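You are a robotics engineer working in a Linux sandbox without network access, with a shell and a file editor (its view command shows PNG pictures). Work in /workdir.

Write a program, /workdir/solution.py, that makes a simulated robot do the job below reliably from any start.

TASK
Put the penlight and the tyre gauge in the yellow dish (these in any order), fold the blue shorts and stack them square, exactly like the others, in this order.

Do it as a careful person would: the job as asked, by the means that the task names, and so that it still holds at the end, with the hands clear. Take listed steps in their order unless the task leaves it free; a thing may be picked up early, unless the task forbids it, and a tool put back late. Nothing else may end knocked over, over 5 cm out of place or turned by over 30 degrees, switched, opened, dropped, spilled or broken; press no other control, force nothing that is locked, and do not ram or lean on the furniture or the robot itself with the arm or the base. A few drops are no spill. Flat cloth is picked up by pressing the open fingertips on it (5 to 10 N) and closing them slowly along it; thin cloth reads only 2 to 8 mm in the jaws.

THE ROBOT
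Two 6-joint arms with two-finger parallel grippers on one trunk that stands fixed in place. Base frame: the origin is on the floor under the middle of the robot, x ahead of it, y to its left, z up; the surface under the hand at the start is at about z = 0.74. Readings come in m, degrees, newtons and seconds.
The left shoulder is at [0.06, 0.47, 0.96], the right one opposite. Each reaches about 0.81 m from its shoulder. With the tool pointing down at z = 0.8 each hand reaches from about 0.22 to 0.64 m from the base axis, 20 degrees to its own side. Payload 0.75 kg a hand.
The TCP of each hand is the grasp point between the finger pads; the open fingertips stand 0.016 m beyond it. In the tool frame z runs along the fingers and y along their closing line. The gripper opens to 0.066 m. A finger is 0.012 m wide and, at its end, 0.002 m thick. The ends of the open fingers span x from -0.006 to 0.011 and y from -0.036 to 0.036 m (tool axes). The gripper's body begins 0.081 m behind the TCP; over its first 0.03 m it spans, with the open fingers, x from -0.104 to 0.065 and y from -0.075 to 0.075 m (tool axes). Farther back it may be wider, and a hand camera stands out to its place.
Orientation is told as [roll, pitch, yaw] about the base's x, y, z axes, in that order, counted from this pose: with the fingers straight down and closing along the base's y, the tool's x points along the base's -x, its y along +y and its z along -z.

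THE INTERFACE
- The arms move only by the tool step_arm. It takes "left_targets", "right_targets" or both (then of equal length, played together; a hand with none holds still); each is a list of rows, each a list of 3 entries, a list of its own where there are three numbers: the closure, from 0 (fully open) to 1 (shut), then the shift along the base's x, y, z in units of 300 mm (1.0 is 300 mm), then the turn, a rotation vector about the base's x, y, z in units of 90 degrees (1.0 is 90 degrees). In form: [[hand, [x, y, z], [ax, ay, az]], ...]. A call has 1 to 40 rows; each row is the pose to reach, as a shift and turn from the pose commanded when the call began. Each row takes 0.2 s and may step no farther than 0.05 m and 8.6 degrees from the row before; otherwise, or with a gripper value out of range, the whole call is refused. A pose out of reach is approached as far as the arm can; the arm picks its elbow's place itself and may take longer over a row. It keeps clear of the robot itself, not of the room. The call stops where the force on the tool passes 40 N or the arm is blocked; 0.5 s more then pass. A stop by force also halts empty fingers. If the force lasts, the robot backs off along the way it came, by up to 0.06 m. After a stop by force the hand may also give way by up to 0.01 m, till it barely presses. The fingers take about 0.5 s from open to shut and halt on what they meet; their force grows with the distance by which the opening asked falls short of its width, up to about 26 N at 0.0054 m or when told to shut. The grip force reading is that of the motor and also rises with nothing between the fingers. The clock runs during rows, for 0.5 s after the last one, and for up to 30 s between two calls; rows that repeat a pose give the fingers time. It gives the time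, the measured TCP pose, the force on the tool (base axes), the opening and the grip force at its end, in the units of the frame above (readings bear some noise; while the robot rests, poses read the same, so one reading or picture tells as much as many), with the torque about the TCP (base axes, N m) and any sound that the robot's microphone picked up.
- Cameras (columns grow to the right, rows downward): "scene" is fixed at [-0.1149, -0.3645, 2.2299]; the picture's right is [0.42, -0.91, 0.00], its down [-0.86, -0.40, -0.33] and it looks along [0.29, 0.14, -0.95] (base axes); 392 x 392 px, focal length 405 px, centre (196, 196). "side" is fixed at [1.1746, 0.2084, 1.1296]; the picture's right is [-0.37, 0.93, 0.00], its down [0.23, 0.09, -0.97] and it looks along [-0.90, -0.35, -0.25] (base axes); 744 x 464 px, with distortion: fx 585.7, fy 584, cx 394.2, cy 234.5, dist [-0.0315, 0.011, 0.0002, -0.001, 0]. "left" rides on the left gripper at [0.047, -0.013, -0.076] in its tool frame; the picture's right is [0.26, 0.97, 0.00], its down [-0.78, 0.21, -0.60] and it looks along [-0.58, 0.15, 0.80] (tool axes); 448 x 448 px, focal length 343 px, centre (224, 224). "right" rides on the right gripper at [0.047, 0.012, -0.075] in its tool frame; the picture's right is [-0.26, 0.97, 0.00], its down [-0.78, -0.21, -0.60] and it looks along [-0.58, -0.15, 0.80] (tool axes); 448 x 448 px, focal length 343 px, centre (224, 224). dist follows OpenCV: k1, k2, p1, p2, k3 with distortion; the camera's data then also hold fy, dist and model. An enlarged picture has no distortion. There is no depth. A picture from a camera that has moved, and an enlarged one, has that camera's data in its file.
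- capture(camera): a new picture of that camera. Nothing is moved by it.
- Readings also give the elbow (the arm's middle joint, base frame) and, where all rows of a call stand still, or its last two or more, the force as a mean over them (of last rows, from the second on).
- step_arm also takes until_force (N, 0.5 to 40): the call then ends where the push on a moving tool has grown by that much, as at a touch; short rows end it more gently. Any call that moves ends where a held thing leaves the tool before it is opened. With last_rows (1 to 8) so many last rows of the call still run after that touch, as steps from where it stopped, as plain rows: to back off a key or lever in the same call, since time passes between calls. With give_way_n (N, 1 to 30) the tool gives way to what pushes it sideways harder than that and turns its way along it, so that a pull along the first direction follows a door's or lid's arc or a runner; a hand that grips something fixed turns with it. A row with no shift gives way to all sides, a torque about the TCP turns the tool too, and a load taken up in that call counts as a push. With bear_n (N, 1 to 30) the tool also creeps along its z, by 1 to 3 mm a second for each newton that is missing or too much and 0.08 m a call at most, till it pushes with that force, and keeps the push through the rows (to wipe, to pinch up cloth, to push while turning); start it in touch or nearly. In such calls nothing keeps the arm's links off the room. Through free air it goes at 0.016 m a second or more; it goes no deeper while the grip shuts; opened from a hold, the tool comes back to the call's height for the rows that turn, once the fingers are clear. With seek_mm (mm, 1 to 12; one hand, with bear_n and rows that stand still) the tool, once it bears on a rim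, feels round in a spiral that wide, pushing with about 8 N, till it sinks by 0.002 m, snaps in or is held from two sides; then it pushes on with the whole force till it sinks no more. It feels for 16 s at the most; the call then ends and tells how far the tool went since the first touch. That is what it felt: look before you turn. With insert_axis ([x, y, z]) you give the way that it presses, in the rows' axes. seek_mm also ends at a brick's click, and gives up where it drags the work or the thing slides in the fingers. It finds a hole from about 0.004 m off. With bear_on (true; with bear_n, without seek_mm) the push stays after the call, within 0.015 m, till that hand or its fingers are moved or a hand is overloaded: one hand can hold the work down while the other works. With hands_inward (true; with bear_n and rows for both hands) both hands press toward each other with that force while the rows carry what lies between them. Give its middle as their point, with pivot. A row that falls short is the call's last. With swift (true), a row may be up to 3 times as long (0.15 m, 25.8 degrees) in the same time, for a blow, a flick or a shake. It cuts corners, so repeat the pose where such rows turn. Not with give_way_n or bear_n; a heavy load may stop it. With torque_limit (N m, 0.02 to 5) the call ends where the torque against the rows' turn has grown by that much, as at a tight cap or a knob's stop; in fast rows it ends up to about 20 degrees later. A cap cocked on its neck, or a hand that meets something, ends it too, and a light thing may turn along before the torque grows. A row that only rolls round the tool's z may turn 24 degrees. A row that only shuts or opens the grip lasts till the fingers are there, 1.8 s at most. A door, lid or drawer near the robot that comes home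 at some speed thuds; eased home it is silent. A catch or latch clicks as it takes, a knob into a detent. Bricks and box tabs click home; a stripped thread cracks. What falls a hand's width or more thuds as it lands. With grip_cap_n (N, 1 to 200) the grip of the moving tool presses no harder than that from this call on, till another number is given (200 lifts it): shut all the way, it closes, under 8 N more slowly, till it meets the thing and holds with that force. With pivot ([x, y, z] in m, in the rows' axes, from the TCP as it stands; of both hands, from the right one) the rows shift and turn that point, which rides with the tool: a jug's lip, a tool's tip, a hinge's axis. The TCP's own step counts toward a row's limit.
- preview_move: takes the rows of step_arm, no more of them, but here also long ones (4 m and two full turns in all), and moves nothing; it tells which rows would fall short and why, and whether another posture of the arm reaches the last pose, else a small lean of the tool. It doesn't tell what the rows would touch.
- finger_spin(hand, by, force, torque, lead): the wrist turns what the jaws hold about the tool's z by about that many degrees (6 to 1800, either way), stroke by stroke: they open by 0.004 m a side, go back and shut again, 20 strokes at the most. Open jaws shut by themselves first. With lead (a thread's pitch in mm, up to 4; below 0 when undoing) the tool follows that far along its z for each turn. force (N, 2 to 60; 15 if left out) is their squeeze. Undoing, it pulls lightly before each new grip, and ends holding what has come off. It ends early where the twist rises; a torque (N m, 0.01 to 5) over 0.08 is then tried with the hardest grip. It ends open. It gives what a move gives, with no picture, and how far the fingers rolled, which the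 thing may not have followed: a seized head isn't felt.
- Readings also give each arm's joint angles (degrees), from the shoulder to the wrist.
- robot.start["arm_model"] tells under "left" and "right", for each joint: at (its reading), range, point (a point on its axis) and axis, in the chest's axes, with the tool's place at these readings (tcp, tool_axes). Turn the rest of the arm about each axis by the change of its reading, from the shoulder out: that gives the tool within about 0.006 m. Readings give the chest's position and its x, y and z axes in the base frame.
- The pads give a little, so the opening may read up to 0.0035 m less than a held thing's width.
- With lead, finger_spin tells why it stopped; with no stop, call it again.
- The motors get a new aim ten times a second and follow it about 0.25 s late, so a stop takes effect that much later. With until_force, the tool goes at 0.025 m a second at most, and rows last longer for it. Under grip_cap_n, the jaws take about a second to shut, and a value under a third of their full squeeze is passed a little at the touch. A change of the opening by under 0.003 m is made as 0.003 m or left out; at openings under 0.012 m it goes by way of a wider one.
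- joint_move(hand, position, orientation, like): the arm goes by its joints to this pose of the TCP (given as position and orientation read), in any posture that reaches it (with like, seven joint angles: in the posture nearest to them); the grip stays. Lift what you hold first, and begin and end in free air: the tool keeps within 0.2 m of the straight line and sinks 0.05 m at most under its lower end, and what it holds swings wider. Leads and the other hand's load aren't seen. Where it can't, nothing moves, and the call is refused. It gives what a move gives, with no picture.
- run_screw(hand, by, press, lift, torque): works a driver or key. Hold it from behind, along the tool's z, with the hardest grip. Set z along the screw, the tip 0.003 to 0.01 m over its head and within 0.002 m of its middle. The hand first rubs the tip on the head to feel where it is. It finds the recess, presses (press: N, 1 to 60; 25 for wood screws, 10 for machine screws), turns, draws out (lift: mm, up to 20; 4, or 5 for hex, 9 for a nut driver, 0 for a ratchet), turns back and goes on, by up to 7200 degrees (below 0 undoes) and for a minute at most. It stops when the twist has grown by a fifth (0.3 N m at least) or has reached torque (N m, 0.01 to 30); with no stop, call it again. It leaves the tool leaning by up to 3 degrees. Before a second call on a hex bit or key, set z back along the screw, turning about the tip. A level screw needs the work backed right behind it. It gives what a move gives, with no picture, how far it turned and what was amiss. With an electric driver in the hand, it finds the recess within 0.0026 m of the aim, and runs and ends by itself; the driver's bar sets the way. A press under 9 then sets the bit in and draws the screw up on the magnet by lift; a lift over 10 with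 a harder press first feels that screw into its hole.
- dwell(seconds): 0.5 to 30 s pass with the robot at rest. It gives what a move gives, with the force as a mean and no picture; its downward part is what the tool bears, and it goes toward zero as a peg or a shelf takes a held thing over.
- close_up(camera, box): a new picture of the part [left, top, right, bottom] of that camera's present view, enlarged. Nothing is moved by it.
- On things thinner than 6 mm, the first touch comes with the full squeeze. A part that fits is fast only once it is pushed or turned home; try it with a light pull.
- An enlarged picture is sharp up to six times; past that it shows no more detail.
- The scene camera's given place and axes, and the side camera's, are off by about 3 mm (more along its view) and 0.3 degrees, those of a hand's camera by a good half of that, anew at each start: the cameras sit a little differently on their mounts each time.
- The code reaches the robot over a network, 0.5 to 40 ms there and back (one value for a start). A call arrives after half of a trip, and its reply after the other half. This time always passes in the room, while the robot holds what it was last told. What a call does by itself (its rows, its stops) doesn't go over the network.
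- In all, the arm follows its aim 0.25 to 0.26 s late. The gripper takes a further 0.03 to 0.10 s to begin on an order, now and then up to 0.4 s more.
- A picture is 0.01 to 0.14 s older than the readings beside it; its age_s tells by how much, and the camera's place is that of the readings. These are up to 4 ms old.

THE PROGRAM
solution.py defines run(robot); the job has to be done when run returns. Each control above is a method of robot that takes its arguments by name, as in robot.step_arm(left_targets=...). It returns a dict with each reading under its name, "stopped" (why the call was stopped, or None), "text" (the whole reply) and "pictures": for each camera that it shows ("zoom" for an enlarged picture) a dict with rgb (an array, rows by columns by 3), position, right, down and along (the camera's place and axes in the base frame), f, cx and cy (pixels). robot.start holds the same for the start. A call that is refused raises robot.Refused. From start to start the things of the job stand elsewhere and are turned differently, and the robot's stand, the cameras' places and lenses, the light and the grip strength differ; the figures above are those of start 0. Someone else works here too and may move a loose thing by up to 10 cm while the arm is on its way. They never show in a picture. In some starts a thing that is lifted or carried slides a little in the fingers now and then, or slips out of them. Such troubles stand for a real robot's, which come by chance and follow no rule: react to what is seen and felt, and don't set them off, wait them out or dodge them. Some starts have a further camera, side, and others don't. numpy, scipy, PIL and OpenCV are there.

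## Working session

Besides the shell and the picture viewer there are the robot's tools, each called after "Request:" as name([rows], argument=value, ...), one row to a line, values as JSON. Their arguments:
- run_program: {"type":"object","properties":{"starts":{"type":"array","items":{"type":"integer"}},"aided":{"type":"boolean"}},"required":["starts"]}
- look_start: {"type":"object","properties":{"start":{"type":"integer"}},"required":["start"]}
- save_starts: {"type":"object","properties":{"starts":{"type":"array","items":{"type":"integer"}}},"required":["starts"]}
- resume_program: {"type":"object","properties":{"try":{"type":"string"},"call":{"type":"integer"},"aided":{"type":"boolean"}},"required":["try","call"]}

Start 0 reads:
clock: 0.0
left_position: [0.3708, 0.194, 1.0267]
left_orientation: [0.5, 0.5, -0.1]
left_contact_force: [-0.1, 0.0, 0.3]
left_wrist_torque: [0.0, 0.01, 0.02]
left_opening: 0.066
left_grip_force: 0.1
left_joint angles: [41.6, 11.6, 0.0, 81.4, 0.0, 87.8, 41.5]
left_elbow: [0.1491, 0.3909, 1.2419]
right_position: [0.3321, -0.1206, 1.0348]
right_orientation: [-0.5, 0.5, 0.1]
right_contact_force: [-0.1, 0.8, 1.0]
right_wrist_torque: [0.03, 0.01, -0.01]
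right_opening: 0.066
right_grip_force: 0.1
right_joint angles: [52.0, 17.2, 0.0, 71.8, 0.2, 91.8, 51.9]
right_elbow: [0.1502, -0.3552, 1.2291]
chest position: [0.0001, -0.0, 0.9599]
chest axes: [[1.0, 0.0, 0.0], [0.0, 1.0, 0.0], [0.0, 0.0, 1.0]]
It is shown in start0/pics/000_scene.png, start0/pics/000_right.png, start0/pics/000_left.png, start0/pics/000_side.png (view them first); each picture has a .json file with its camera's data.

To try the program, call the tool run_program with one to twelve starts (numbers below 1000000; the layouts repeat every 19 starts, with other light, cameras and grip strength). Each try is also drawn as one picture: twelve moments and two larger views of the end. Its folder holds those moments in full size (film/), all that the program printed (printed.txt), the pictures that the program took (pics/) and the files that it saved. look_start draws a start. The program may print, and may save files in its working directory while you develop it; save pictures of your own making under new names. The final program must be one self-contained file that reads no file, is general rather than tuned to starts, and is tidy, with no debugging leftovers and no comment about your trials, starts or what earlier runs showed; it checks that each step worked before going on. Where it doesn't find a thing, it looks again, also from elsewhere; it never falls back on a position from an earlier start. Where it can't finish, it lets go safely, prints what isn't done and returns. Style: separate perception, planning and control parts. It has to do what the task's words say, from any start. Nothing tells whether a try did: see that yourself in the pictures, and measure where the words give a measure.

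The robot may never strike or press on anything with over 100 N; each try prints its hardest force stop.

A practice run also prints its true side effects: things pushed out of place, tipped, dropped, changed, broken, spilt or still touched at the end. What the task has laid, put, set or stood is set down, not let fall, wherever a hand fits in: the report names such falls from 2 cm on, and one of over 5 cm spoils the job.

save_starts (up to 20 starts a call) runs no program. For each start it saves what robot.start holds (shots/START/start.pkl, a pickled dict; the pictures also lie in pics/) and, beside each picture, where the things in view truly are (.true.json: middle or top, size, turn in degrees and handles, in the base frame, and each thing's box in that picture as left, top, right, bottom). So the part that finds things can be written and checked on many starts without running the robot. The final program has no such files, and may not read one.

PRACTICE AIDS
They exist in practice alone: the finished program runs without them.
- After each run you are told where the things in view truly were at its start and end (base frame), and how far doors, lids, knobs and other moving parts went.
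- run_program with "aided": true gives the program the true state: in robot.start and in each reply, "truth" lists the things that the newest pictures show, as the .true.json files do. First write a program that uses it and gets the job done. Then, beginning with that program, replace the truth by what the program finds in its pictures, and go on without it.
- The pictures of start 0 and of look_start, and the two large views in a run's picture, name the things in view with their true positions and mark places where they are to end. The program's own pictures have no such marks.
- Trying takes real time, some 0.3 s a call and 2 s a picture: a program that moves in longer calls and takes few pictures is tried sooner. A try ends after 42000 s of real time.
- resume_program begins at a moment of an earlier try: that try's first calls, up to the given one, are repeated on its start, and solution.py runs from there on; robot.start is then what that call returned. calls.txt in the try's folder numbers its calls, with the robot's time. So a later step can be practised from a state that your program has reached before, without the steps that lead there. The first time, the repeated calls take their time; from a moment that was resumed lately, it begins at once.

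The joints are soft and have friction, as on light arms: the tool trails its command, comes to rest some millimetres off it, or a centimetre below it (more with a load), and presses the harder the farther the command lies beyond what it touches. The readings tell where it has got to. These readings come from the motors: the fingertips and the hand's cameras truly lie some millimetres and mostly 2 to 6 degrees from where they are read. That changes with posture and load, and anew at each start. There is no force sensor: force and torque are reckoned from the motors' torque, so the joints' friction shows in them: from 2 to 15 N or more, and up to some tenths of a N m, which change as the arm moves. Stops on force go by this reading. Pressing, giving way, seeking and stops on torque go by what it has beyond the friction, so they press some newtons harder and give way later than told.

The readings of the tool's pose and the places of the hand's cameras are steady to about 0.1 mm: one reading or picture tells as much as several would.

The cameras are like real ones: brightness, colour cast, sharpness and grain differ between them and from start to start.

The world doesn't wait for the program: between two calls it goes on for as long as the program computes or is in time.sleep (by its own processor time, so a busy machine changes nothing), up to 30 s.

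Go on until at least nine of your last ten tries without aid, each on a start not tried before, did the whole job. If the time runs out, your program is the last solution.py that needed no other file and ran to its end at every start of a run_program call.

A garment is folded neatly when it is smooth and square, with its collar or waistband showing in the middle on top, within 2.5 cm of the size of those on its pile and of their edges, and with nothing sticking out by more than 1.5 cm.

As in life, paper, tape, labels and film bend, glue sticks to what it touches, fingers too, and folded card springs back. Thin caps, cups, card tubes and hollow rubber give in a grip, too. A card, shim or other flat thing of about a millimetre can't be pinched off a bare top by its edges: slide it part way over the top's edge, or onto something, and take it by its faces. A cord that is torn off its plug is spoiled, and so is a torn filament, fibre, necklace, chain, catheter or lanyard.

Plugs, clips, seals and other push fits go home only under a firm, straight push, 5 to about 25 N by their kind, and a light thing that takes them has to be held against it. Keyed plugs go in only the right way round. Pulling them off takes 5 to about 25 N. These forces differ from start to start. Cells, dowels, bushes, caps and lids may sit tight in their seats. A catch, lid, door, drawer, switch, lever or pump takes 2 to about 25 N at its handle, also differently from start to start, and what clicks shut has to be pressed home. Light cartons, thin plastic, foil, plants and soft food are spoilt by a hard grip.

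```bash
cd /workdir; ls -laR . | head -50; nproc; free -g; python3 -c "import numpy, scipy, cv2, PIL; print(numpy.__version__, scipy.__version__, cv2.__version__, PIL.__version__)"; python3 --version; pip list 2>/dev/null
```

```text
.:
total 16
drwxr-xr-x  4 agent agent 4096 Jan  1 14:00 .
drwxr-xr-x 22 root  root  4096 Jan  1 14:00 ..
drwxr-xr-x  2 agent agent 4096 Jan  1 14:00 pics
drwxr-xr-x  3 agent agent 4096 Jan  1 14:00 start0

./pics:
total 8
drwxr-xr-x 2 agent agent 4096 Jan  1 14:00 .
drwxr-xr-x 4 agent agent 4096 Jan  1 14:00 ..

./start0:
total 12
drwxr-xr-x 3 agent agent 4096 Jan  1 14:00 .
drwxr-xr-x 4 agent agent 4096 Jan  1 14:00 ..
drwxr-xr-x 2 agent agent 4096 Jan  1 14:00 pics

./start0/pics:
total 1192
drwxr-xr-x 2 agent agent   4096 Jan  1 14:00 .
drwxr-xr-x 3 agent agent   4096 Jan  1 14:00 ..
-rw-r--r-- 1 agent agent    196 Jan  1  1970 000_left.json
-rw-r--r-- 1 agent agent 273521 Jan  1  1970 000_left.png
-rw-r--r-- 1 agent agent    197 Jan  1  1970 000_right.json
-rw-r--r-- 1 agent agent 268625 Jan  1  1970 000_right.png
-rw-r--r-- 1 agent agent    200 Jan  1  1970 000_scene.json
-rw-r--r-- 1 agent agent 231107 Jan  1  1970 000_scene.png
-rw-r--r-- 1 agent agent    274 Jan  1  1970 000_side.json
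-rw-r--r-- 1 agent agent 416875 Jan  1  1970 000_side.png
2
               total        used        free      shared  buff/cache   available
Mem:               3           0           3           0           0           3
Swap:              0           0           0
2.3.5 1.16.1 4.12.0 12.3.0
Python 3.13.15
```

View /workdir/start0/pics/000_scene.png

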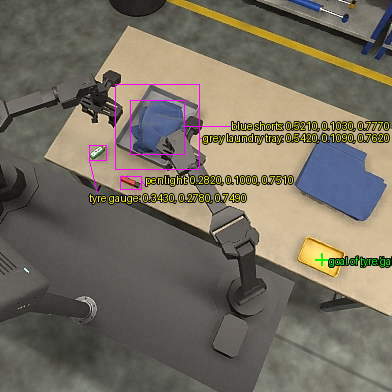

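View /workdir/start0/pics/000_right.png

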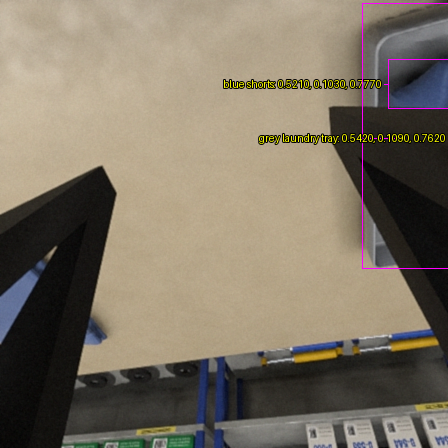

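View /workdir/start0/pics/000_left.png

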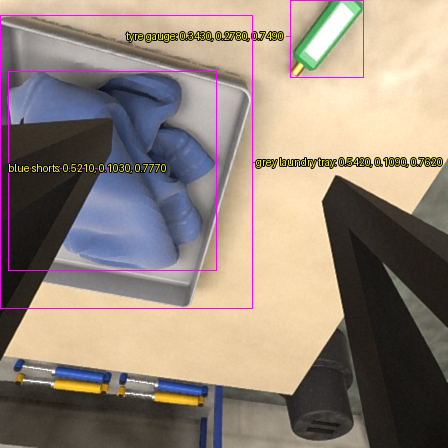

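View /workdir/start0/pics/000_side.png

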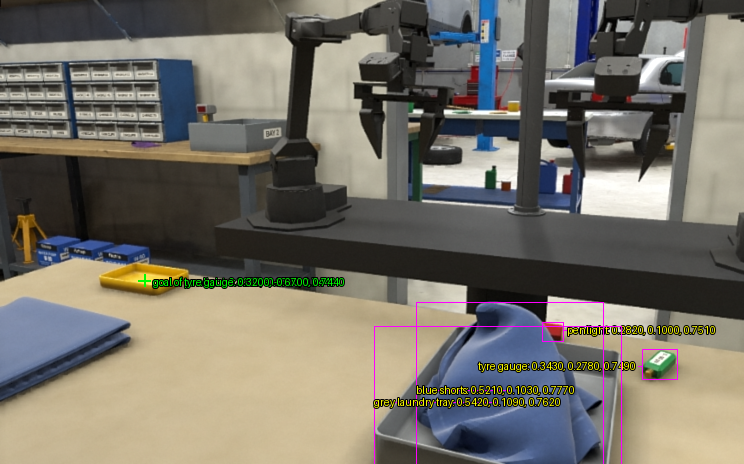

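Request:
save_starts(starts=[0,1,2,3,4,5,6,7,8,9,10,11,12,13,14,15,16,17,18])

```text
shots/0: start.pkl, pics/000_scene.true.json, pics/000_right.true.json, pics/000_left.true.json, pics/000_side.true.json
shots/1: start.pkl, pics/000_scene.true.json, pics/000_right.true.json, pics/000_left.true.json, pics/000_side.true.json
shots/2: start.pkl, pics/000_scene.true.json, pics/000_right.true.json, pics/000_left.true.json, pics/000_side.true.json
shots/3: start.pkl, pics/000_scene.true.json, pics/000_right.true.json, pics/000_left.true.json, pics/000_side.true.json
shots/4: start.pkl, pics/000_scene.true.json, pics/000_right.true.json, pics/000_left.true.json, pics/000_side.true.json
shots/5: start.pkl, pics/000_scene.true.json, pics/000_right.true.json, pics/000_left.true.json, pics/000_side.true.json
shots/6: start.pkl, pics/000_scene.true.json, pics/000_right.true.json, pics/000_left.true.json, pics/000_side.true.json
shots/7: start.pkl, pics/000_scene.true.json, pics/000_right.true.json, pics/000_left.true.json, pics/000_side.true.json
shots/8: start.pkl, pics/000_scene.true.json, pics/000_right.true.json, pics/000_left.true.json, pics/000_side.true.json
shots/9: start.pkl, pics/000_scene.true.json, pics/000_right.true.json, pics/000_left.true.json, pics/000_side.true.json
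shots/10: start.pkl, pics/000_scene.true.json, pics/000_right.true.json, pics/000_left.true.json, pics/000_side.true.json
shots/11: start.pkl, pics/000_scene.true.json, pics/000_right.true.json, pics/000_left.true.json, pics/000_side.true.json
shots/12: start.pkl, pics/000_scene.true.json, pics/000_right.true.json, pics/000_left.true.json, pics/000_side.true.json
shots/13: start.pkl, pics/000_scene.true.json, pics/000_right.true.json, pics/000_left.true.json, pics/000_side.true.json
shots/14: start.pkl, pics/000_scene.true.json, pics/000_right.true.json, pics/000_left.true.json, pics/000_side.true.json
shots/15: start.pkl, pics/000_scene.true.json, pics/000_right.true.json, pics/000_left.true.json, pics/000_side.true.json
shots/16: start.pkl, pics/000_scene.true.json, pics/000_right.true.json, pics/000_left.true.json, pics/000_side.true.json
shots/17: start.pkl, pics/000_scene.true.json, pics/000_right.true.json, pics/000_left.true.json, pics/000_side.true.json
shots/18: start.pkl, pics/000_scene.true.json, pics/000_right.true.json, pics/000_left.true.json, pics/000_side.true.json
```

```bash
cd /workdir; cat start0/pics/*.json
```

```text
{"position": [0.325, 0.1807, 1.1026], "right": [-0.2558, 0.9666, 0.0131], "down": [0.7813, 0.1988, 0.5918], "along": [0.5694, 0.1617, -0.806], "f": 343.3, "cx": 224.0, "cy": 224.0, "age_s": 0.016}{"position": [0.2856, -0.1074, 1.1102], "right": [0.2535, 0.9673, -0.0081], "down": [0.782, -0.2, 0.5903], "along": [0.5693, -0.1561, -0.8072], "f": 343.3, "cx": 224.0, "cy": 224.0, "age_s": 0.028}{"position": [-0.1149, -0.3645, 2.2299], "right": [0.4244, -0.9055, 0.0], "down": [-0.8562, -0.4013, -0.3253], "along": [0.2945, 0.1381, -0.9456], "f": 405.3, "cx": 196.0, "cy": 196.0, "age_s": 0.015}{"position": [1.1746, 0.2084, 1.1296], "right":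 [-0.3659, 0.9307, 0.0], "down": [0.2337, 0.0919, -0.968], "along": [-0.9009, -0.3541, -0.2511], "f": 585.7, "cx": 394.2, "cy": 234.5, "fy": 584.0, "dist": [-0.0315, 0.011, 0.0002, -0.001, 0], "model": "radial", "age_s": 0.016}
```

```bash
cd /workdir; ls shots/0 shots/0/pics; cat shots/0/pics/000_scene.true.json; echo; python3 -c "
import pickle
s=pickle.load(open('shots/0/start.pkl','rb'))
for k,v in s.items():
    if k=='pictures':
        for c,p in v.items(): print(c,{a:(b.shape if a=='rgb' else b) for a,b in p.items()})
    else: print(k,v)
"
mkdir -p dev view
python3 -c "
import pickle,numpy as np
from PIL import Image
ims=[]
for i in range(19):
    s=pickle.load(open(f'shots/{i}/start.pkl','rb'))
    ims.append(s['pictures']['scene']['rgb'])
    print(i,{c:(np.round(p['position'],3).tolist(),np.round(p['along'],2).tolist(),p['f'],p['rgb'].shape[:2]) for c,p in s['pictures'].items() if c in('scene','side')})
ims.append(ims[0]*0)
H=max(i.shape[0] for i in ims);W=max(i.shape[1] for i in ims)
ims=[np.pad(i,((0,H-i.shape[0]),(0,W-i.shape[1]),(0,0))) for i in ims]
Image.fromarray(np.vstack([np.hstack(ims[r*4:r*4+4]) for r in range(5)])).save('view/all_scene.png')
"
```

```text
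shots/0:
pics
start.pkl

shots/0/pics:
000_left.json
000_left.png
000_left.true.json
000_right.json
000_right.png
000_right.true.json
000_scene.json
000_scene.png
000_scene.true.json
000_side.json
000_side.png
000_side.true.json
{"time_s": 0.0, "things": [{"name": "penlight", "centre": [0.282, 0.1, 0.751], "size": [0.08, 0.025, 0.022], "yaw": -90.0, "tilt": 0, "foot_top_z": [0.74, 0.762], "box": [120, 176, 141, 189]}, {"name": "yellow dish inside", "top": [0.32, -0.67, 0.744], "size": [0.134, 0.084], "yaw": -90.0}, {"name": "tyre gauge", "centre": [0.343, 0.278, 0.749], "size": [0.077, 0.026, 0.018], "yaw": -22.0, "tilt": 0, "foot_top_z": [0.74, 0.758], "box": [89, 145, 106, 160]}, {"name": "blue shorts", "centre": [0.521, 0.103, 0.777], "corners": [[0.416, 0.16, 0.745], [0.444, 0.012, 0.777], [0.669, 0.062, 0.746], [0.646, 0.181, 0.747]], "top_z": 0.859, "own_corners": [[0.509, 0.058, 0.745], [0.639, 0.064, 0.745], [0.64, 0.168, 0.75], [0.493, 0.197, 0.746]], "lies_open": 0.18, "neck": [0.597, 0.122, 0.745], "box": [130, 100, 184, 154]}, {"name": "grey laundry tray", "centre": [0.542, 0.109, 0.762], "size": [0.3, 0.23, 0.045], "yaw": -1.0, "tilt": 0, "foot_top_z": [0.74, 0.785], "box": [115, 84, 199, 169]}]}
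stopped None
text clock: 0.0
left_position: [0.3708, 0.194, 1.0267]
left_orientation: [0.5, 0.5, -0.1]
left_contact_force: [-0.1, 0.0, 0.3]
left_wrist_torque: [0.0, 0.01, 0.02]
left_opening: 0.066
left_grip_force: 0.1
left_joint angles: [41.6, 11.6, 0.0, 81.4, 0.0, 87.8, 41.5]
left_elbow: [0.1491, 0.3909, 1.2419]
right_position: [0.3321, -0.1206, 1.0348]
right_orientation: [-0.5, 0.5, 0.1]
right_contact_force: [-0.1, 0.8, 1.0]
right_wrist_torque: [0.03, 0.01, -0.01]
right_opening: 0.066
right_grip_force: 0.1
right_joint angles: [52.0, 17.2, 0.0, 71.8, 0.2, 91.8, 51.9]
right_elbow: [0.1502, -0.3552, 1.2291]
chest position: [0.0001, -0.0, 0.9599]
chest axes: [[1.0, 0.0, 0.0], [0.0, 1.0, 0.0], [0.0, 0.0, 1.0]]
clock 0.0
left_position [0.3708, 0.194, 1.0267]
left_orientation [0.5, 0.5, -0.1]
left_contact_force [-0.1, 0.0, 0.3]
left_wrist_torque [0.0, 0.01, 0.02]
left_opening 0.066
left_grip_force 0.1
left_joint angles [41.6, 11.6, 0.0, 81.4, 0.0, 87.8, 41.5]
left_elbow [0.1491, 0.3909, 1.2419]
right_position [0.3321, -0.1206, 1.0348]
right_orientation [-0.5, 0.5, 0.1]
right_contact_force [-0.1, 0.8, 1.0]
right_wrist_torque [0.03, 0.01, -0.01]
right_opening 0.066
right_grip_force 0.1
right_joint angles [52.0, 17.2, 0.0, 71.8, 0.2, 91.8, 51.9]
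right_elbow [0.1502, -0.3552, 1.2291]
chest position [0.0001, -0.0, 0.9599]
chest axes [[1.0, 0.0, 0.0], [0.0, 1.0, 0.0], [0.0, 0.0, 1.0]]
scene {'position': array([-0.1149, -0.3645,  2.2299]), 'right': array([ 0.4244, -0.9055,  0.    ]), 'down': array([-0.8562, -0.4013, -0.3253]), 'along': array([ 0.2945,  0.1381, -0.9456]), 'f': 405.3, 'cx': 196.0, 'cy': 196.0, 'age_s': 0.015, 'rgb': (392, 392, 3)}
right {'position': array([ 0.2856, -0.1074,  1.1102]), 'right': array([ 0.2535,  0.9673, -0.0081]), 'down': array([ 0.782 , -0.2   ,  0.5903]), 'along': array([ 0.5693, -0.1561, -0.8072]), 'f': 343.3, 'cx': 224.0, 'cy': 224.0, 'age_s': 0.028, 'rgb': (448, 448, 3)}
left {'position': array([0.325 , 0.1807, 1.1026]), 'right': array([-0.2558,  0.9666,  0.0131]), 'down': array([0.7813, 0.1988, 0.5918]), 'along': array([ 0.5694,  0.1617, -0.806 ]), 'f': 343.3, 'cx': 224.0, 'cy': 224.0, 'age_s': 0.016, 'rgb': (448, 448, 3)}
side {'position': array([1.1746, 0.2084, 1.1296]), 'right': array([-0.3659,  0.9307,  0.    ]), 'down': array([ 0.2337,  0.0919, -0.968 ]), 'along': array([-0.9009, -0.3541, -0.2511]), 'f': 585.7, 'cx': 394.2, 'cy': 234.5, 'fy': 584.0, 'dist': array([-0.0315,  0.011 ,  0.0002, -0.001 ,  0.    ]), 'model': 'radial', 'age_s': 0.016, 'rgb': (464, 744, 3)}
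arm_model {'left': {'at': [41.6, 11.59, 0.0, 81.38, -0.01, 87.79, 41.48], 'range': [[-175.0, 175.0], [-104.0, 70.0], [0.0, 0.0], [2.0, 178.0], [-175.0, 175.0], [-105.0, 126.0], [-175.0, 175.0]], 'point': [[0.06, 0.47, -0.048], [0.06, 0.47, 0.0], [0.06, 0.47, 0.0], [0.1487, 0.3912, 0.2819], [0.298, 0.2586, 0.2715], [0.3727, 0.1923, 0.2664], [0.3717, 0.1932, 0.1616]], 'axis': [[0.0, 0.0, -1.0], [0.664, 0.7477, 0.0], [0.0, 0.0, 0.0], [0.664, 0.7477, 0.0], [-0.7467, 0.6631, 0.0518], [0.664, 0.7477, 0.0002], [0.0098, -0.0089, 0.9999]], 'slides': [False, False, False, False, False, False, False], 'tcp': [0.3708, 0.1941, 0.0666], 'tool_axes': [[-1.0, 0.0014, 0.009], [0.0015, 1.0, 0.0089], [-0.009, 0.0089, -0.9999]]}, 'right': {'at': [52.01, 17.17, 0.0, 71.79, 0.18, 91.77, 51.9], 'range': [[-175.0, 175.0], [-104.0, 70.0], [0.0, 0.0], [2.0, 178.0], [-175.0, 175.0], [-105.0, 126.0], [-175.0, 175.0]], 'point': [[0.06, -0.47, -0.0481], [0.06, -0.47, 0.0], [0.06, -0.47, 0.0], [0.1495, -0.3554, 0.2691], [0.2726, -0.1978, 0.2727], [0.3342, -0.119, 0.2745], [0.3331, -0.1198, 0.1698]], 'axis': [[0.0, 0.0, 1.0], [-0.7881, 0.6156, 0.0], [0.0, 0.0, 0.0], [-0.7881, 0.6156, 0.0], [0.6155, 0.788, 0.0182], [-0.7881, 0.6155, 0.0031], [-0.0103, -0.0081, -0.9999]], 'slides': [False, False, False, False, False, False, False], 'tcp': [0.3322, -0.1206, 0.0748], 'tool_axes': [[-1.0, -0.0011, 0.0095], [-0.0012, 1.0, -0.0081], [-0.0095, -0.0081, -0.9999]]}}
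0 {'scene': ([-0.115, -0.364, 2.23], [0.29, 0.14, -0.95], 405.3, (392, 392)), 'side': ([1.175, 0.208, 1.13], [-0.9, -0.35, -0.25], 585.7, (464, 744))}
1 {'scene': ([0.649, 0.14, 1.909], [-0.34, -0.04, -0.94], 307.9, (392, 392)), 'side': ([1.232, 0.353, 1.278], [-0.89, -0.18, -0.41], 624.9, (464, 744))}
2 {'scene': ([0.488, -0.347, 1.87], [-0.11, 0.33, -0.94], 344.2, (392, 392)), 'side': ([0.248, 0.992, 1.093], [0.25, -0.93, -0.27], 539.8, (464, 744))}
3 {'scene': ([0.364, -0.126, 1.911], [-0.17, 0.06, -0.98], 273.0, (392, 392)), 'side': ([1.039, 0.42, 1.149], [-0.82, -0.49, -0.31], 624.9, (464, 744))}
4 {'scene': ([0.547, -0.021, 1.954], [-0.23, 0.02, -0.97], 291.2, (392, 392)), 'side': ([1.264, -0.458, 1.11], [-0.89, 0.41, -0.21], 556.2, (464, 744))}
5 {'scene': ([0.356, -0.284, 1.917], [-0.11, 0.22, -0.97], 346.9, (392, 392)), 'side': ([1.263, -0.922, 1.218], [-0.76, 0.61, -0.25], 624.9, (464, 744))}
6 {'scene': ([-0.061, -0.176, 1.906], [0.3, 0.1, -0.95], 303.9, (392, 392)), 'side': ([0.721, -0.898, 1.296], [-0.54, 0.69, -0.48], 512.5, (464, 744))}
7 {'scene': ([0.556, -0.049, 1.976], [-0.19, 0.01, -0.98], 283.8, (392, 392)), 'side': ([1.062, 0.712, 1.19], [-0.72, -0.61, -0.34], 624.9, (464, 744))}
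8 {'scene': ([0.623, -0.132, 1.902], [-0.23, 0.16, -0.96], 267.1, (392, 392)), 'side': ([1.408, -0.841, 1.261], [-0.75, 0.59, -0.28], 624.9, (464, 744))}
9 {'scene': ([0.056, -0.158, 1.932], [0.17, 0.14, -0.98], 300.0, (392, 392)), 'side': ([1.155, 0.311, 1.284], [-0.86, -0.25, -0.44], 624.9, (464, 744))}
10 {'scene': ([0.479, -0.096, 1.948], [-0.16, 0.01, -0.99], 302.7, (392, 392)), 'side': ([1.118, 0.493, 1.317], [-0.76, -0.44, -0.48], 624.9, (464, 744))}
11 {'scene': ([-0.056, -0.268, 1.864], [0.24, 0.11, -0.96], 312.3, (392, 392)), 'side': ([0.98, 0.434, 1.311], [-0.73, -0.47, -0.51], 566.2, (464, 744))}
12 {'scene': ([0.13, -0.2, 1.953], [0.1, 0.14, -0.98], 274.3, (392, 392)), 'side': ([0.384, 0.978, 1.169], [-0.1, -0.92, -0.38], 560.9, (464, 744))}
13 {'scene': ([0.498, 0.131, 1.938], [-0.1, -0.06, -0.99], 330.0, (392, 392)), 'side': ([1.292, -0.283, 1.272], [-0.87, 0.3, -0.38], 525.7, (464, 744))}
14 {'scene': ([0.235, -0.186, 1.978], [0.0, 0.02, -1.0], 273.8, (392, 392)), 'side': ([1.284, -0.258, 1.181], [-0.95, 0.13, -0.27], 553.5, (464, 744))}
15 {'scene': ([0.672, -0.139, 1.89], [-0.33, 0.14, -0.93], 272.1, (392, 392)), 'side': ([0.969, -0.748, 1.297], [-0.64, 0.63, -0.44], 567.6, (464, 744))}
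16 {'scene': ([0.466, -0.092, 1.956], [-0.22, 0.05, -0.97], 279.9, (392, 392)), 'side': ([1.284, -0.196, 1.277], [-0.92, 0.16, -0.36], 581.1, (464, 744))}
17 {'scene': ([-0.211, -0.246, 2.191], [0.38, 0.11, -0.92], 412.6, (392, 392)), 'side': ([1.292, -0.063, 1.184], [-0.96, -0.04, -0.29], 565.2, (464, 744))}
18 {'scene': ([0.136, -0.332, 1.949], [0.01, 0.16, -0.99], 278.9, (392, 392)), 'side': ([0.859, 0.633, 1.235], [-0.67, -0.62, -0.4], 624.9, (464, 744))}
```

View /workdir/view/all_scene.png

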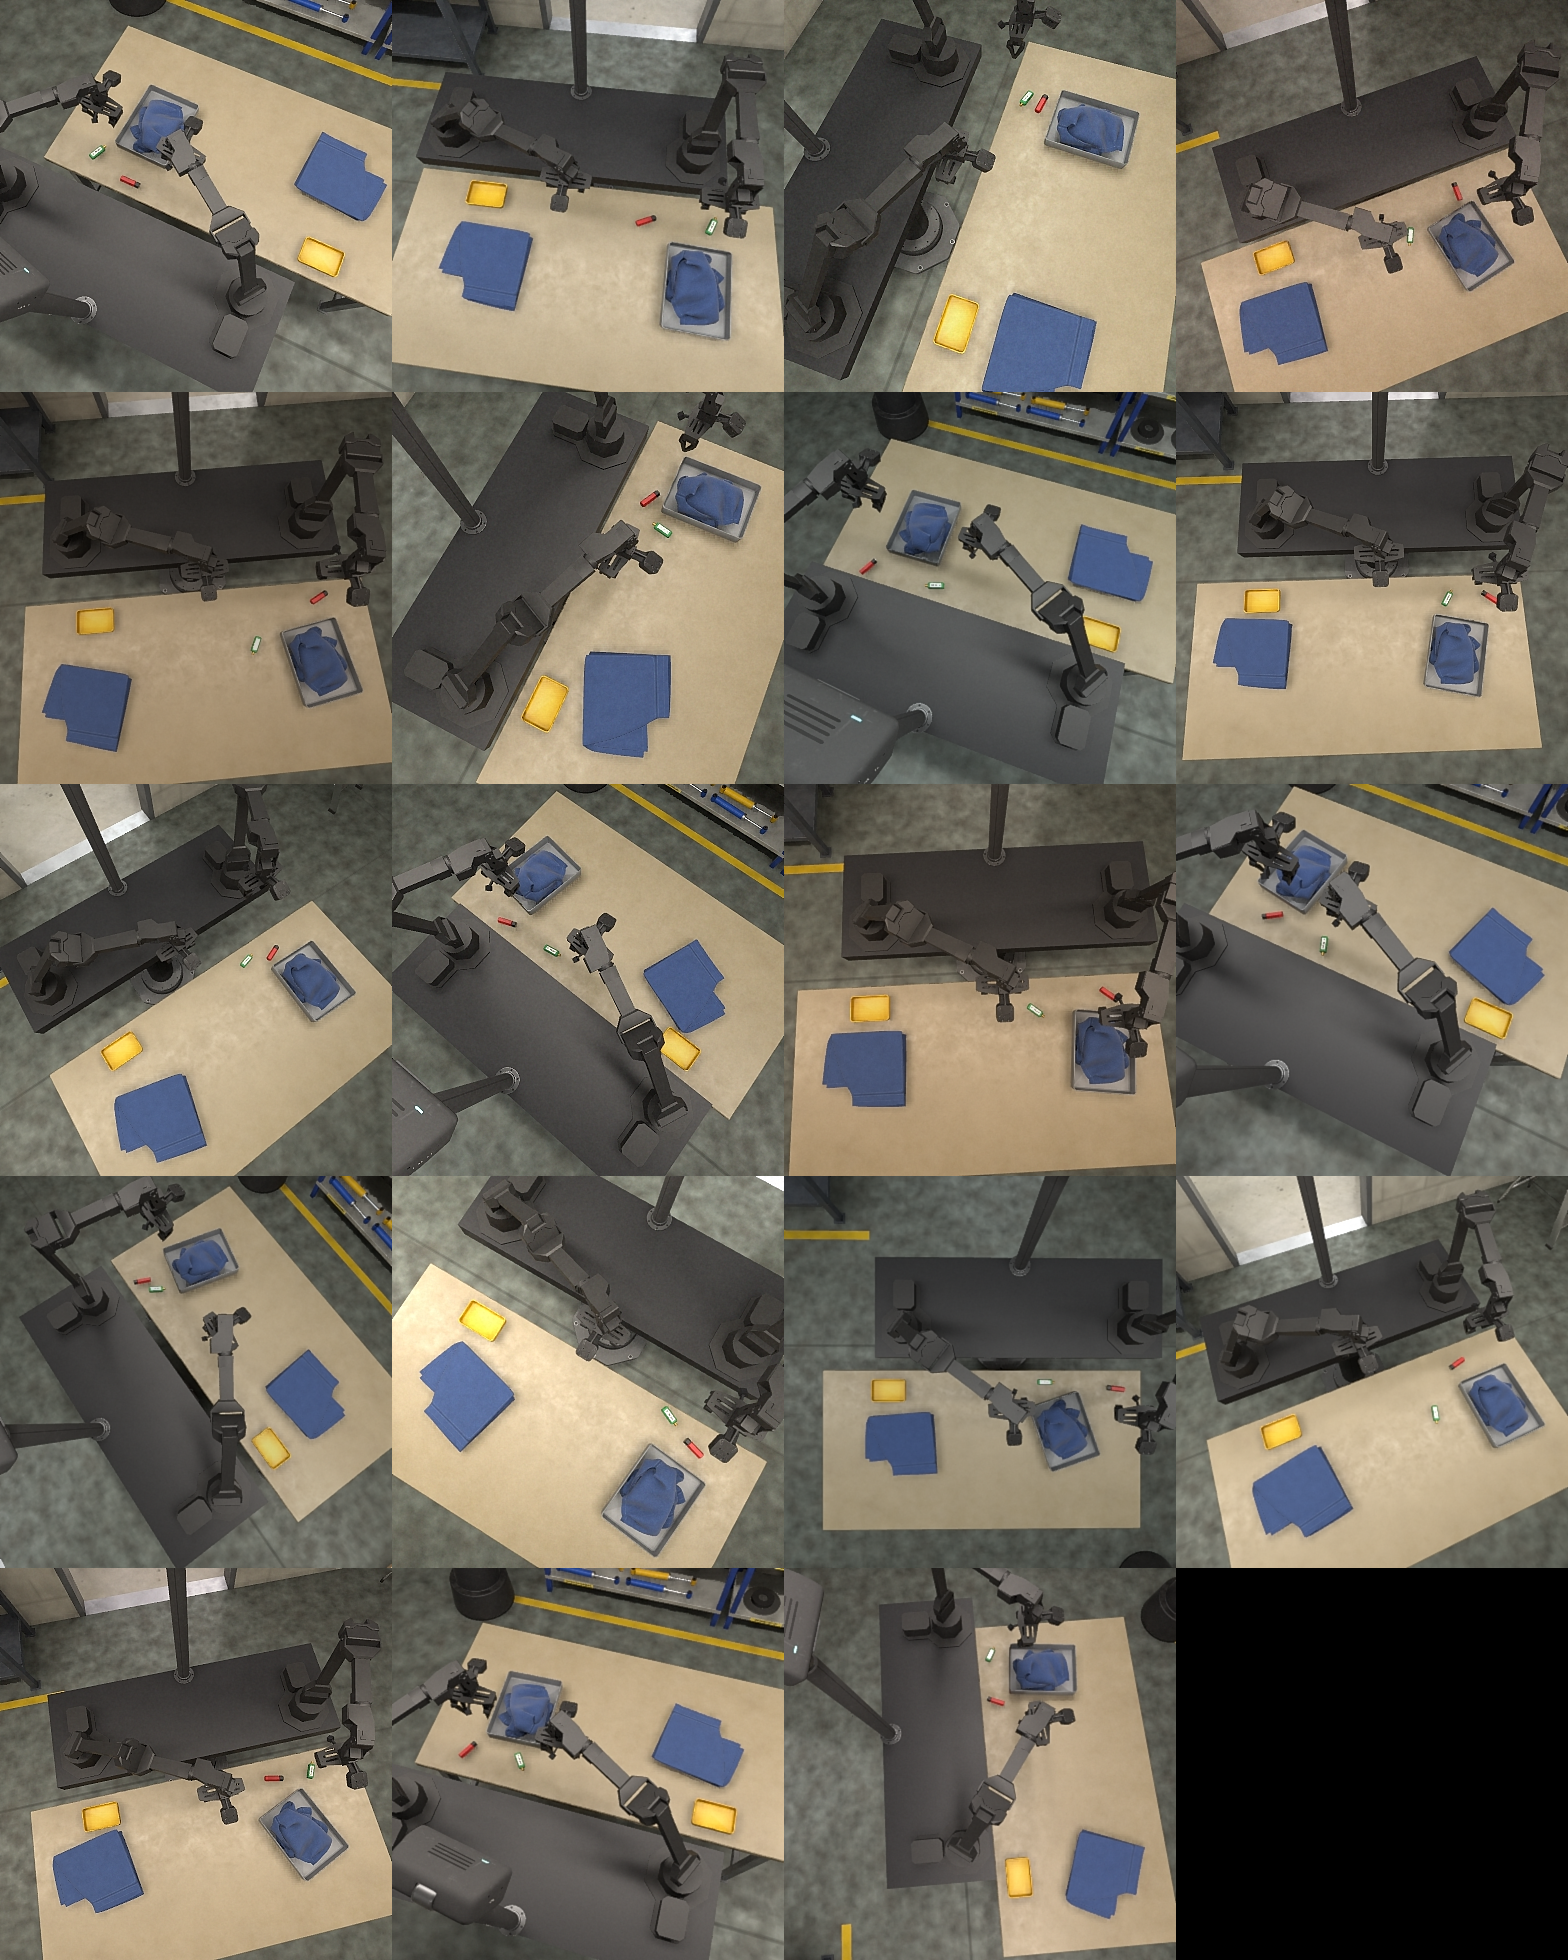

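```bash
cd /workdir; cat > dev/util.py <<'E'
import pickle,json,numpy as np,cv2
from PIL import Image
def load(i): return pickle.load(open(f'/workdir/shots/{i}/start.pkl','rb'))
def truth(i,cam='scene'):
    return {t['name']:t for t in json.load(open(f'/workdir/shots/{i}/pics/000_{cam}.true.json'))['things']}
def project(p,P):
    d=np.asarray(P,float)-np.asarray(p['position'])
    z=d@np.asarray(p['along']); x=d@np.asarray(p['right'])/z; y=d@np.asarray(p['down'])/z
    if p.get('dist') is not None:
        k1,k2,p1,p2,k3=p['dist']; r=x*x+y*y; k=1+k1*r+k2*r*r+k3*r**3
        x,y=x*k+2*p1*x*y+p2*(r+2*x*x),y*k+p1*(r+2*y*y)+2*p2*x*y
    return np.stack([p['cx']+p['f']*x,p['cy']+p.get('fy',p['f'])*y],-1)
def ortho(p,x0=0.1,x1=1.1,y0=-1.0,y1=0.8,res=0.004,z=0.74):
    xs=np.arange(x1,x0,-res);ys=np.arange(y1,y0,-res)
    X,Y=np.meshgrid(xs,ys,indexing='ij')
    uv=project(p,np.stack([X,Y,np.full_like(X,z)],-1)).astype(np.float32)-0.5
    return cv2.remap(p['rgb'],uv[...,0],uv[...,1],cv2.INTER_CUBIC)
def grid(ims,n):
    H=max(i.shape[0] for i in ims);W=max(i.shape[1] for i in ims)
    ims=[np.pad(i,((0,H-i.shape[0]),(0,W-i.shape[1]),(0,0))) for i in ims]
    while len(ims)%n: ims.append(ims[0]*0)
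    return np.vstack([np.hstack(ims[r*n:r*n+n]) for r in range(len(ims)//n)])
def save(im,name): Image.fromarray(im).save(f'/workdir/view/{name}.png')
E
cd dev; python3 -c "
from util import *
ims=[]
for i in range(19):
    s=load(i); im=ortho(s['pictures']['scene']).copy()
    for y in (-.47,0,.47): cv2.line(im,(int((0.8-y)/.004),0),(int((0.8-y)/.004),250),(255,255,255),1)
    cv2.line(im,(0,150),(450,150),(255,255,255),1)
    cv2.putText(im,str(i),(5,20),0,0.7,(255,255,0),2)
    ims.append(im)
    t={}
    for c in ('left','right','side','scene'): t.update(truth(i,c))
    print(i,s['left_position'],s['right_position'],s['chest position'])
    for k,v in t.items(): print('    ',k,v.get('centre',v.get('top')),v.get('size'),v.get('yaw'),v.get('foot_top_z'),v.get('top_z'),v.get('lies_open'))
save(grid(ims,4),'all_ortho')
"
```

```text
0 [0.3708, 0.194, 1.0267] [0.3321, -0.1206, 1.0348] [0.0001, -0.0, 0.9599]
     penlight [0.282, 0.1, 0.751] [0.08, 0.025, 0.022] -90.0 [0.74, 0.762] None None
     yellow dish inside [0.32, -0.67, 0.744] [0.134, 0.084] -90.0 None None None
     tyre gauge [0.343, 0.278, 0.749] [0.077, 0.026, 0.018] -22.0 [0.74, 0.758] None None
     blue shorts [0.521, 0.103, 0.777] None None None 0.859 0.18
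     grey laundry tray [0.542, 0.109, 0.762] [0.3, 0.23, 0.045] -1.0 [0.74, 0.785] None None
1 [0.329, 0.4743, 1.0495] [0.2878, 0.031, 0.978] [0.0001, 0.0001, 0.9601]
     penlight [0.301, 0.319, 0.751] [0.08, 0.025, 0.022] 115.0 [0.74, 0.762] None None
     yellow dish inside [0.27, -0.32, 0.744] [0.134, 0.084] -90.0 None None None
     tyre gauge [0.29, 0.574, 0.749] [0.077, 0.026, 0.018] 156.0 [0.74, 0.758] None None
     blue shorts [0.513, 0.505, 0.777] None None None 0.859 0.18
     grey laundry tray [0.534, 0.51, 0.762] [0.3, 0.23, 0.045] -3.0 [0.74, 0.785] None None
     yellow dish [0.27, -0.32, 0.752] [0.15, 0.1, 0.025] -90.0 [0.74, 0.765] None None
     folded blue shorts [0.525, -0.272, 0.748] [0.317, 0.278, 0.016] -95.0 [0.737, 0.758] None None
2 [0.3423, 0.4657, 1.0161] [0.289, 0.0164, 0.9791] [-0.0001, 0.0001, 0.9599]
     penlight [0.461, 0.478, 0.751] [0.08, 0.025, 0.022] 80.0 [0.74, 0.762] None None
     yellow dish inside [0.42, -0.37, 0.744] [0.134, 0.084] -90.0 None None None
     tyre gauge [0.399, 0.481, 0.749] [0.077, 0.026, 0.018] -108.0 [0.74, 0.758] None None
     blue shorts [0.644, 0.415, 0.777] None None None 0.859 0.18
     grey laundry tray [0.665, 0.421, 0.762] [0.3, 0.23, 0.045] -2.0 [0.74, 0.785] None None
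3 [0.355, 0.2981, 1.0513] [0.3451, -0.0795, 0.9801] [-0.0001, 0.0, 0.96]
     penlight [0.283, 0.304, 0.751] [0.08, 0.025, 0.022] 177.0 [0.74, 0.762] None None
     yellow dish inside [0.27, -0.52, 0.744] [0.134, 0.084] -90.0 None None None
     tyre gauge [0.39, 0.041, 0.749] [0.077, 0.026, 0.018] -26.0 [0.74, 0.758] None None
     blue shorts [0.49, 0.247, 0.777] None None None 0.859 0.18
     grey laundry tray [0.509, 0.257, 0.762] [0.3, 0.23, 0.045] 10.0 [0.74, 0.785] None None
4 [0.3404, 0.3996, 1.1118] [0.2885, 0.0216, 0.9792] [-0.0001, -0.0003, 0.96]
     penlight [0.353, 0.516, 0.751] [0.08, 0.025, 0.022] 118.0 [0.74, 0.762] None None
     yellow dish inside [0.37, -0.42, 0.744] [0.134, 0.084] -90.0 None None None
     tyre gauge [0.527, 0.224, 0.749] [0.077, 0.026, 0.018] -26.0 [0.74, 0.758] None None
     blue shorts [0.59, 0.456, 0.777] None None None 0.859 0.18
5 [0.338, 0.4686, 1.0108] [0.2877, 0.034, 0.9786] [-0.0001, 0.0, 0.96]
     penlight [0.288, 0.385, 0.751] [0.08, 0.025, 0.022] 64.0 [0.74, 0.762] None None
     yellow dish inside [0.27, -0.42, 0.744] [0.134, 0.084] -90.0 None None None
     tyre gauge [0.374, 0.292, 0.749] [0.077, 0.026, 0.018] 168.0 [0.74, 0.758] None None
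     blue shorts [0.468, 0.465, 0.777] None None None 0.859 0.18
     grey laundry tray [0.489, 0.472, 0.762] [0.3, 0.23, 0.045] 1.0 [0.74, 0.785] None None
     folded blue shorts [0.504, -0.313, 0.764] [0.317, 0.278, 0.016] -65.0 [0.756, 0.772] None None
6 [0.3496, 0.3419, 1.085] [0.3516, -0.0378, 0.9794] [0.0001, -0.0001, 0.9601]
     penlight [0.247, 0.429, 0.751] [0.08, 0.025, 0.022] -25.0 [0.74, 0.762] None None
     yellow dish inside [0.27, -0.52, 0.744] [0.134, 0.084] -90.0 None None None
     tyre gauge [0.256, 0.14, 0.749] [0.077, 0.026, 0.018] 108.0 [0.74, 0.758] None None
     blue shorts [0.465, 0.264, 0.777] None None None 0.859 0.18
     grey laundry tray [0.485, 0.27, 0.762] [0.3, 0.23, 0.045] 1.0 [0.74, 0.785] None None
7 [0.3769, 0.3232, 1.102] [0.2895, -0.0208, 1.058] [-0.0, -0.0, 0.9601]
     penlight [0.384, 0.471, 0.751] [0.08, 0.025, 0.022] -126.0 [0.74, 0.762] None None
     yellow dish inside [0.37, -0.52, 0.744] [0.134, 0.084] -90.0 None None None
     tyre gauge [0.381, 0.287, 0.749] [0.077, 0.026, 0.018] 149.0 [0.74, 0.758] None None
     blue shorts [0.6, 0.296, 0.777] None None None 0.859 0.18
     grey laundry tray [0.621, 0.298, 0.762] [0.3, 0.23, 0.045] -12.0 [0.74, 0.785] None None
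8 [0.2779, 0.351, 1.0942] [0.289, 0.0193, 0.9782] [-0.0002, -0.0001, 0.9601]
     penlight [0.439, 0.425, 0.751] [0.08, 0.025, 0.022] 111.0 [0.74, 0.762] None None
     yellow dish inside [0.42, -0.37, 0.744] [0.134, 0.084] -90.0 None None None
     tyre gauge [0.399, 0.305, 0.749] [0.077, 0.026, 0.018] 105.0 [0.74, 0.758] None None
     blue shorts [0.621, 0.473, 0.777] None None None 0.859 0.18
9 [0.2877, 0.3876, 1.038] [0.2878, 0.0302, 0.9792] [-0.0, 0.0001, 0.9599]
     penlight [0.248, 0.442, 0.751] [0.08, 0.025, 0.022] -69.0 [0.74, 0.762] None None
     yellow dish inside [0.27, -0.42, 0.744] [0.134, 0.084] -90.0 None None None
     tyre gauge [0.27, 0.209, 0.749] [0.077, 0.026, 0.018] -80.0 [0.74, 0.758] None None
     blue shorts [0.475, 0.473, 0.777] None None None 0.859 0.18
     grey laundry tray [0.497, 0.476, 0.762] [0.3, 0.23, 0.045] -9.0 [0.74, 0.785] None None
10 [0.4518, 0.3149, 1.0086] [0.3524, -0.0326, 1.0126] [-0.0001, 0.0001, 0.96]
     penlight [0.364, 0.427, 0.751] [0.08, 0.025, 0.022] 51.0 [0.74, 0.762] None None
     yellow dish inside [0.37, -0.52, 0.744] [0.134, 0.084] -90.0 None None None
     tyre gauge [0.414, 0.131, 0.749] [0.077, 0.026, 0.018] 51.0 [0.74, 0.758] None None
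     blue shorts [0.558, 0.367, 0.777] None None None 0.859 0.18
     grey laundry tray [0.579, 0.371, 0.762] [0.3, 0.23, 0.045] -7.0 [0.74, 0.785] None None
11 [0.2995, 0.1902, 1.0941] [0.286, -0.0477, 1.0441] [-0.0001, -0.0, 0.96]
     penlight [0.296, 0.329, 0.751] [0.08, 0.025, 0.022] 124.0 [0.74, 0.762] None None
     yellow dish inside [0.27, -0.57, 0.744] [0.134, 0.084] -90.0 None None None
     tyre gauge [0.268, 0.089, 0.749] [0.077, 0.026, 0.018] -159.0 [0.74, 0.758] None None
     blue shorts [0.495, 0.303, 0.777] None None None 0.859 0.18
     grey laundry tray [0.516, 0.306, 0.762] [0.3, 0.23, 0.045] -9.0 [0.74, 0.785] None None
12 [0.4067, 0.4314, 1.0659] [0.3537, -0.0007, 0.9782] [0.0, 0.0, 0.9601]
     penlight [0.296, 0.483, 0.751] [0.08, 0.025, 0.022] 156.0 [0.74, 0.762] None None
     yellow dish inside [0.32, -0.47, 0.744] [0.134, 0.084] -90.0 None None None
     tyre gauge [0.33, 0.408, 0.749] [0.077, 0.026, 0.018] -32.0 [0.74, 0.758] None None
     blue shorts [0.556, 0.4, 0.777] None None None 0.859 0.18
     grey laundry tray [0.577, 0.402, 0.762] [0.3, 0.23, 0.045] -14.0 [0.74, 0.785] None None
13 [0.3337, 0.4271, 1.0868] [0.2863, 0.0427, 0.978] [0.0, 0.0001, 0.9601]
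     penlight [0.425, 0.517, 0.751] [0.08, 0.025, 0.022] -106.0 [0.74, 0.762] None None
     yellow dish inside [0.42, -0.37, 0.744] [0.134, 0.084] -90.0 None None None
     tyre gauge [0.37, 0.393, 0.749] [0.077, 0.026, 0.018] 66.0 [0.74, 0.758] None None
     blue shorts [0.624, 0.47, 0.777] None None None 0.859 0.18
14 [0.3708, 0.3339, 1.0457] [0.348, -0.0647, 1.0091] [0.0001, -0.0002, 0.9599]
     penlight [0.311, 0.447, 0.751] [0.08, 0.025, 0.022] -97.0 [0.74, 0.762] None None
     yellow dish inside [0.32, -0.57, 0.744] [0.134, 0.084] -90.0 None None None
     tyre gauge [0.282, 0.133, 0.749] [0.077, 0.026, 0.018] 89.0 [0.74, 0.758] None None
     blue shorts [0.481, 0.196, 0.777] None None None 0.859 0.18
     grey laundry tray [0.498, 0.209, 0.762] [0.3, 0.23, 0.045] 19.0 [0.74, 0.785] None None
15 [0.3529, 0.407, 1.01] [0.2889, -0.025, 1.0587] [-0.0, -0.0001, 0.9601]
     penlight [0.378, 0.395, 0.751] [0.08, 0.025, 0.022] -77.0 [0.74, 0.762] None None
     yellow dish inside [0.37, -0.42, 0.744] [0.134, 0.084] -90.0 None None None
     tyre gauge [0.548, 0.2, 0.749] [0.077, 0.026, 0.018] -18.0 [0.74, 0.758] None None
     blue shorts [0.593, 0.46, 0.777] None None None 0.859 0.18
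     grey laundry tray [0.614, 0.466, 0.762] [0.3, 0.23, 0.045] 1.0 [0.74, 0.785] None None
16 [0.3345, 0.3831, 1.0564] [0.3538, 0.0061, 0.9787] [-0.0, 0.0, 0.9602]
     penlight [0.319, 0.287, 0.751] [0.08, 0.025, 0.022] 78.0 [0.74, 0.762] None None
     yellow dish inside [0.32, -0.47, 0.744] [0.134, 0.084] -90.0 None None None
     tyre gauge [0.319, 0.458, 0.749] [0.077, 0.026, 0.018] 155.0 [0.74, 0.758] None None
     blue shorts [0.55, 0.32, 0.777] None None None 0.859 0.18
     grey laundry tray [0.566, 0.334, 0.762] [0.3, 0.23, 0.045] 23.0 [0.74, 0.785] None None
17 [0.3307, 0.2568, 1.0886] [0.2885, -0.0306, 1.0468] [-0.0001, 0.0001, 0.9601]
     penlight [0.333, 0.387, 0.751] [0.08, 0.025, 0.022] -26.0 [0.74, 0.762] None None
     yellow dish inside [0.32, -0.57, 0.744] [0.134, 0.084] -90.0 None None None
     tyre gauge [0.339, 0.176, 0.749] [0.077, 0.026, 0.018] -144.0 [0.74, 0.758] None None
     blue shorts [0.539, 0.219, 0.777] None None None 0.859 0.18
     grey laundry tray [0.56, 0.226, 0.762] [0.3, 0.23, 0.045] 2.0 [0.74, 0.785] None None
18 [0.3313, 0.2559, 1.0386] [0.3459, -0.0733, 0.9797] [-0.0, -0.0003, 0.9599]
     penlight [0.245, 0.14, 0.751] [0.08, 0.025, 0.022] 156.0 [0.74, 0.762] None None
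     yellow dish inside [0.27, -0.62, 0.744] [0.134, 0.084] -90.0 None None None
     tyre gauge [0.244, 0.372, 0.749] [0.077, 0.026, 0.018] 61.0 [0.74, 0.758] None None
     blue shorts [0.448, 0.265, 0.777] None None None 0.859 0.18
     grey laundry tray [0.469, 0.269, 0.762] [0.3, 0.23, 0.045] -6.0 [0.74, 0.785] None None
```

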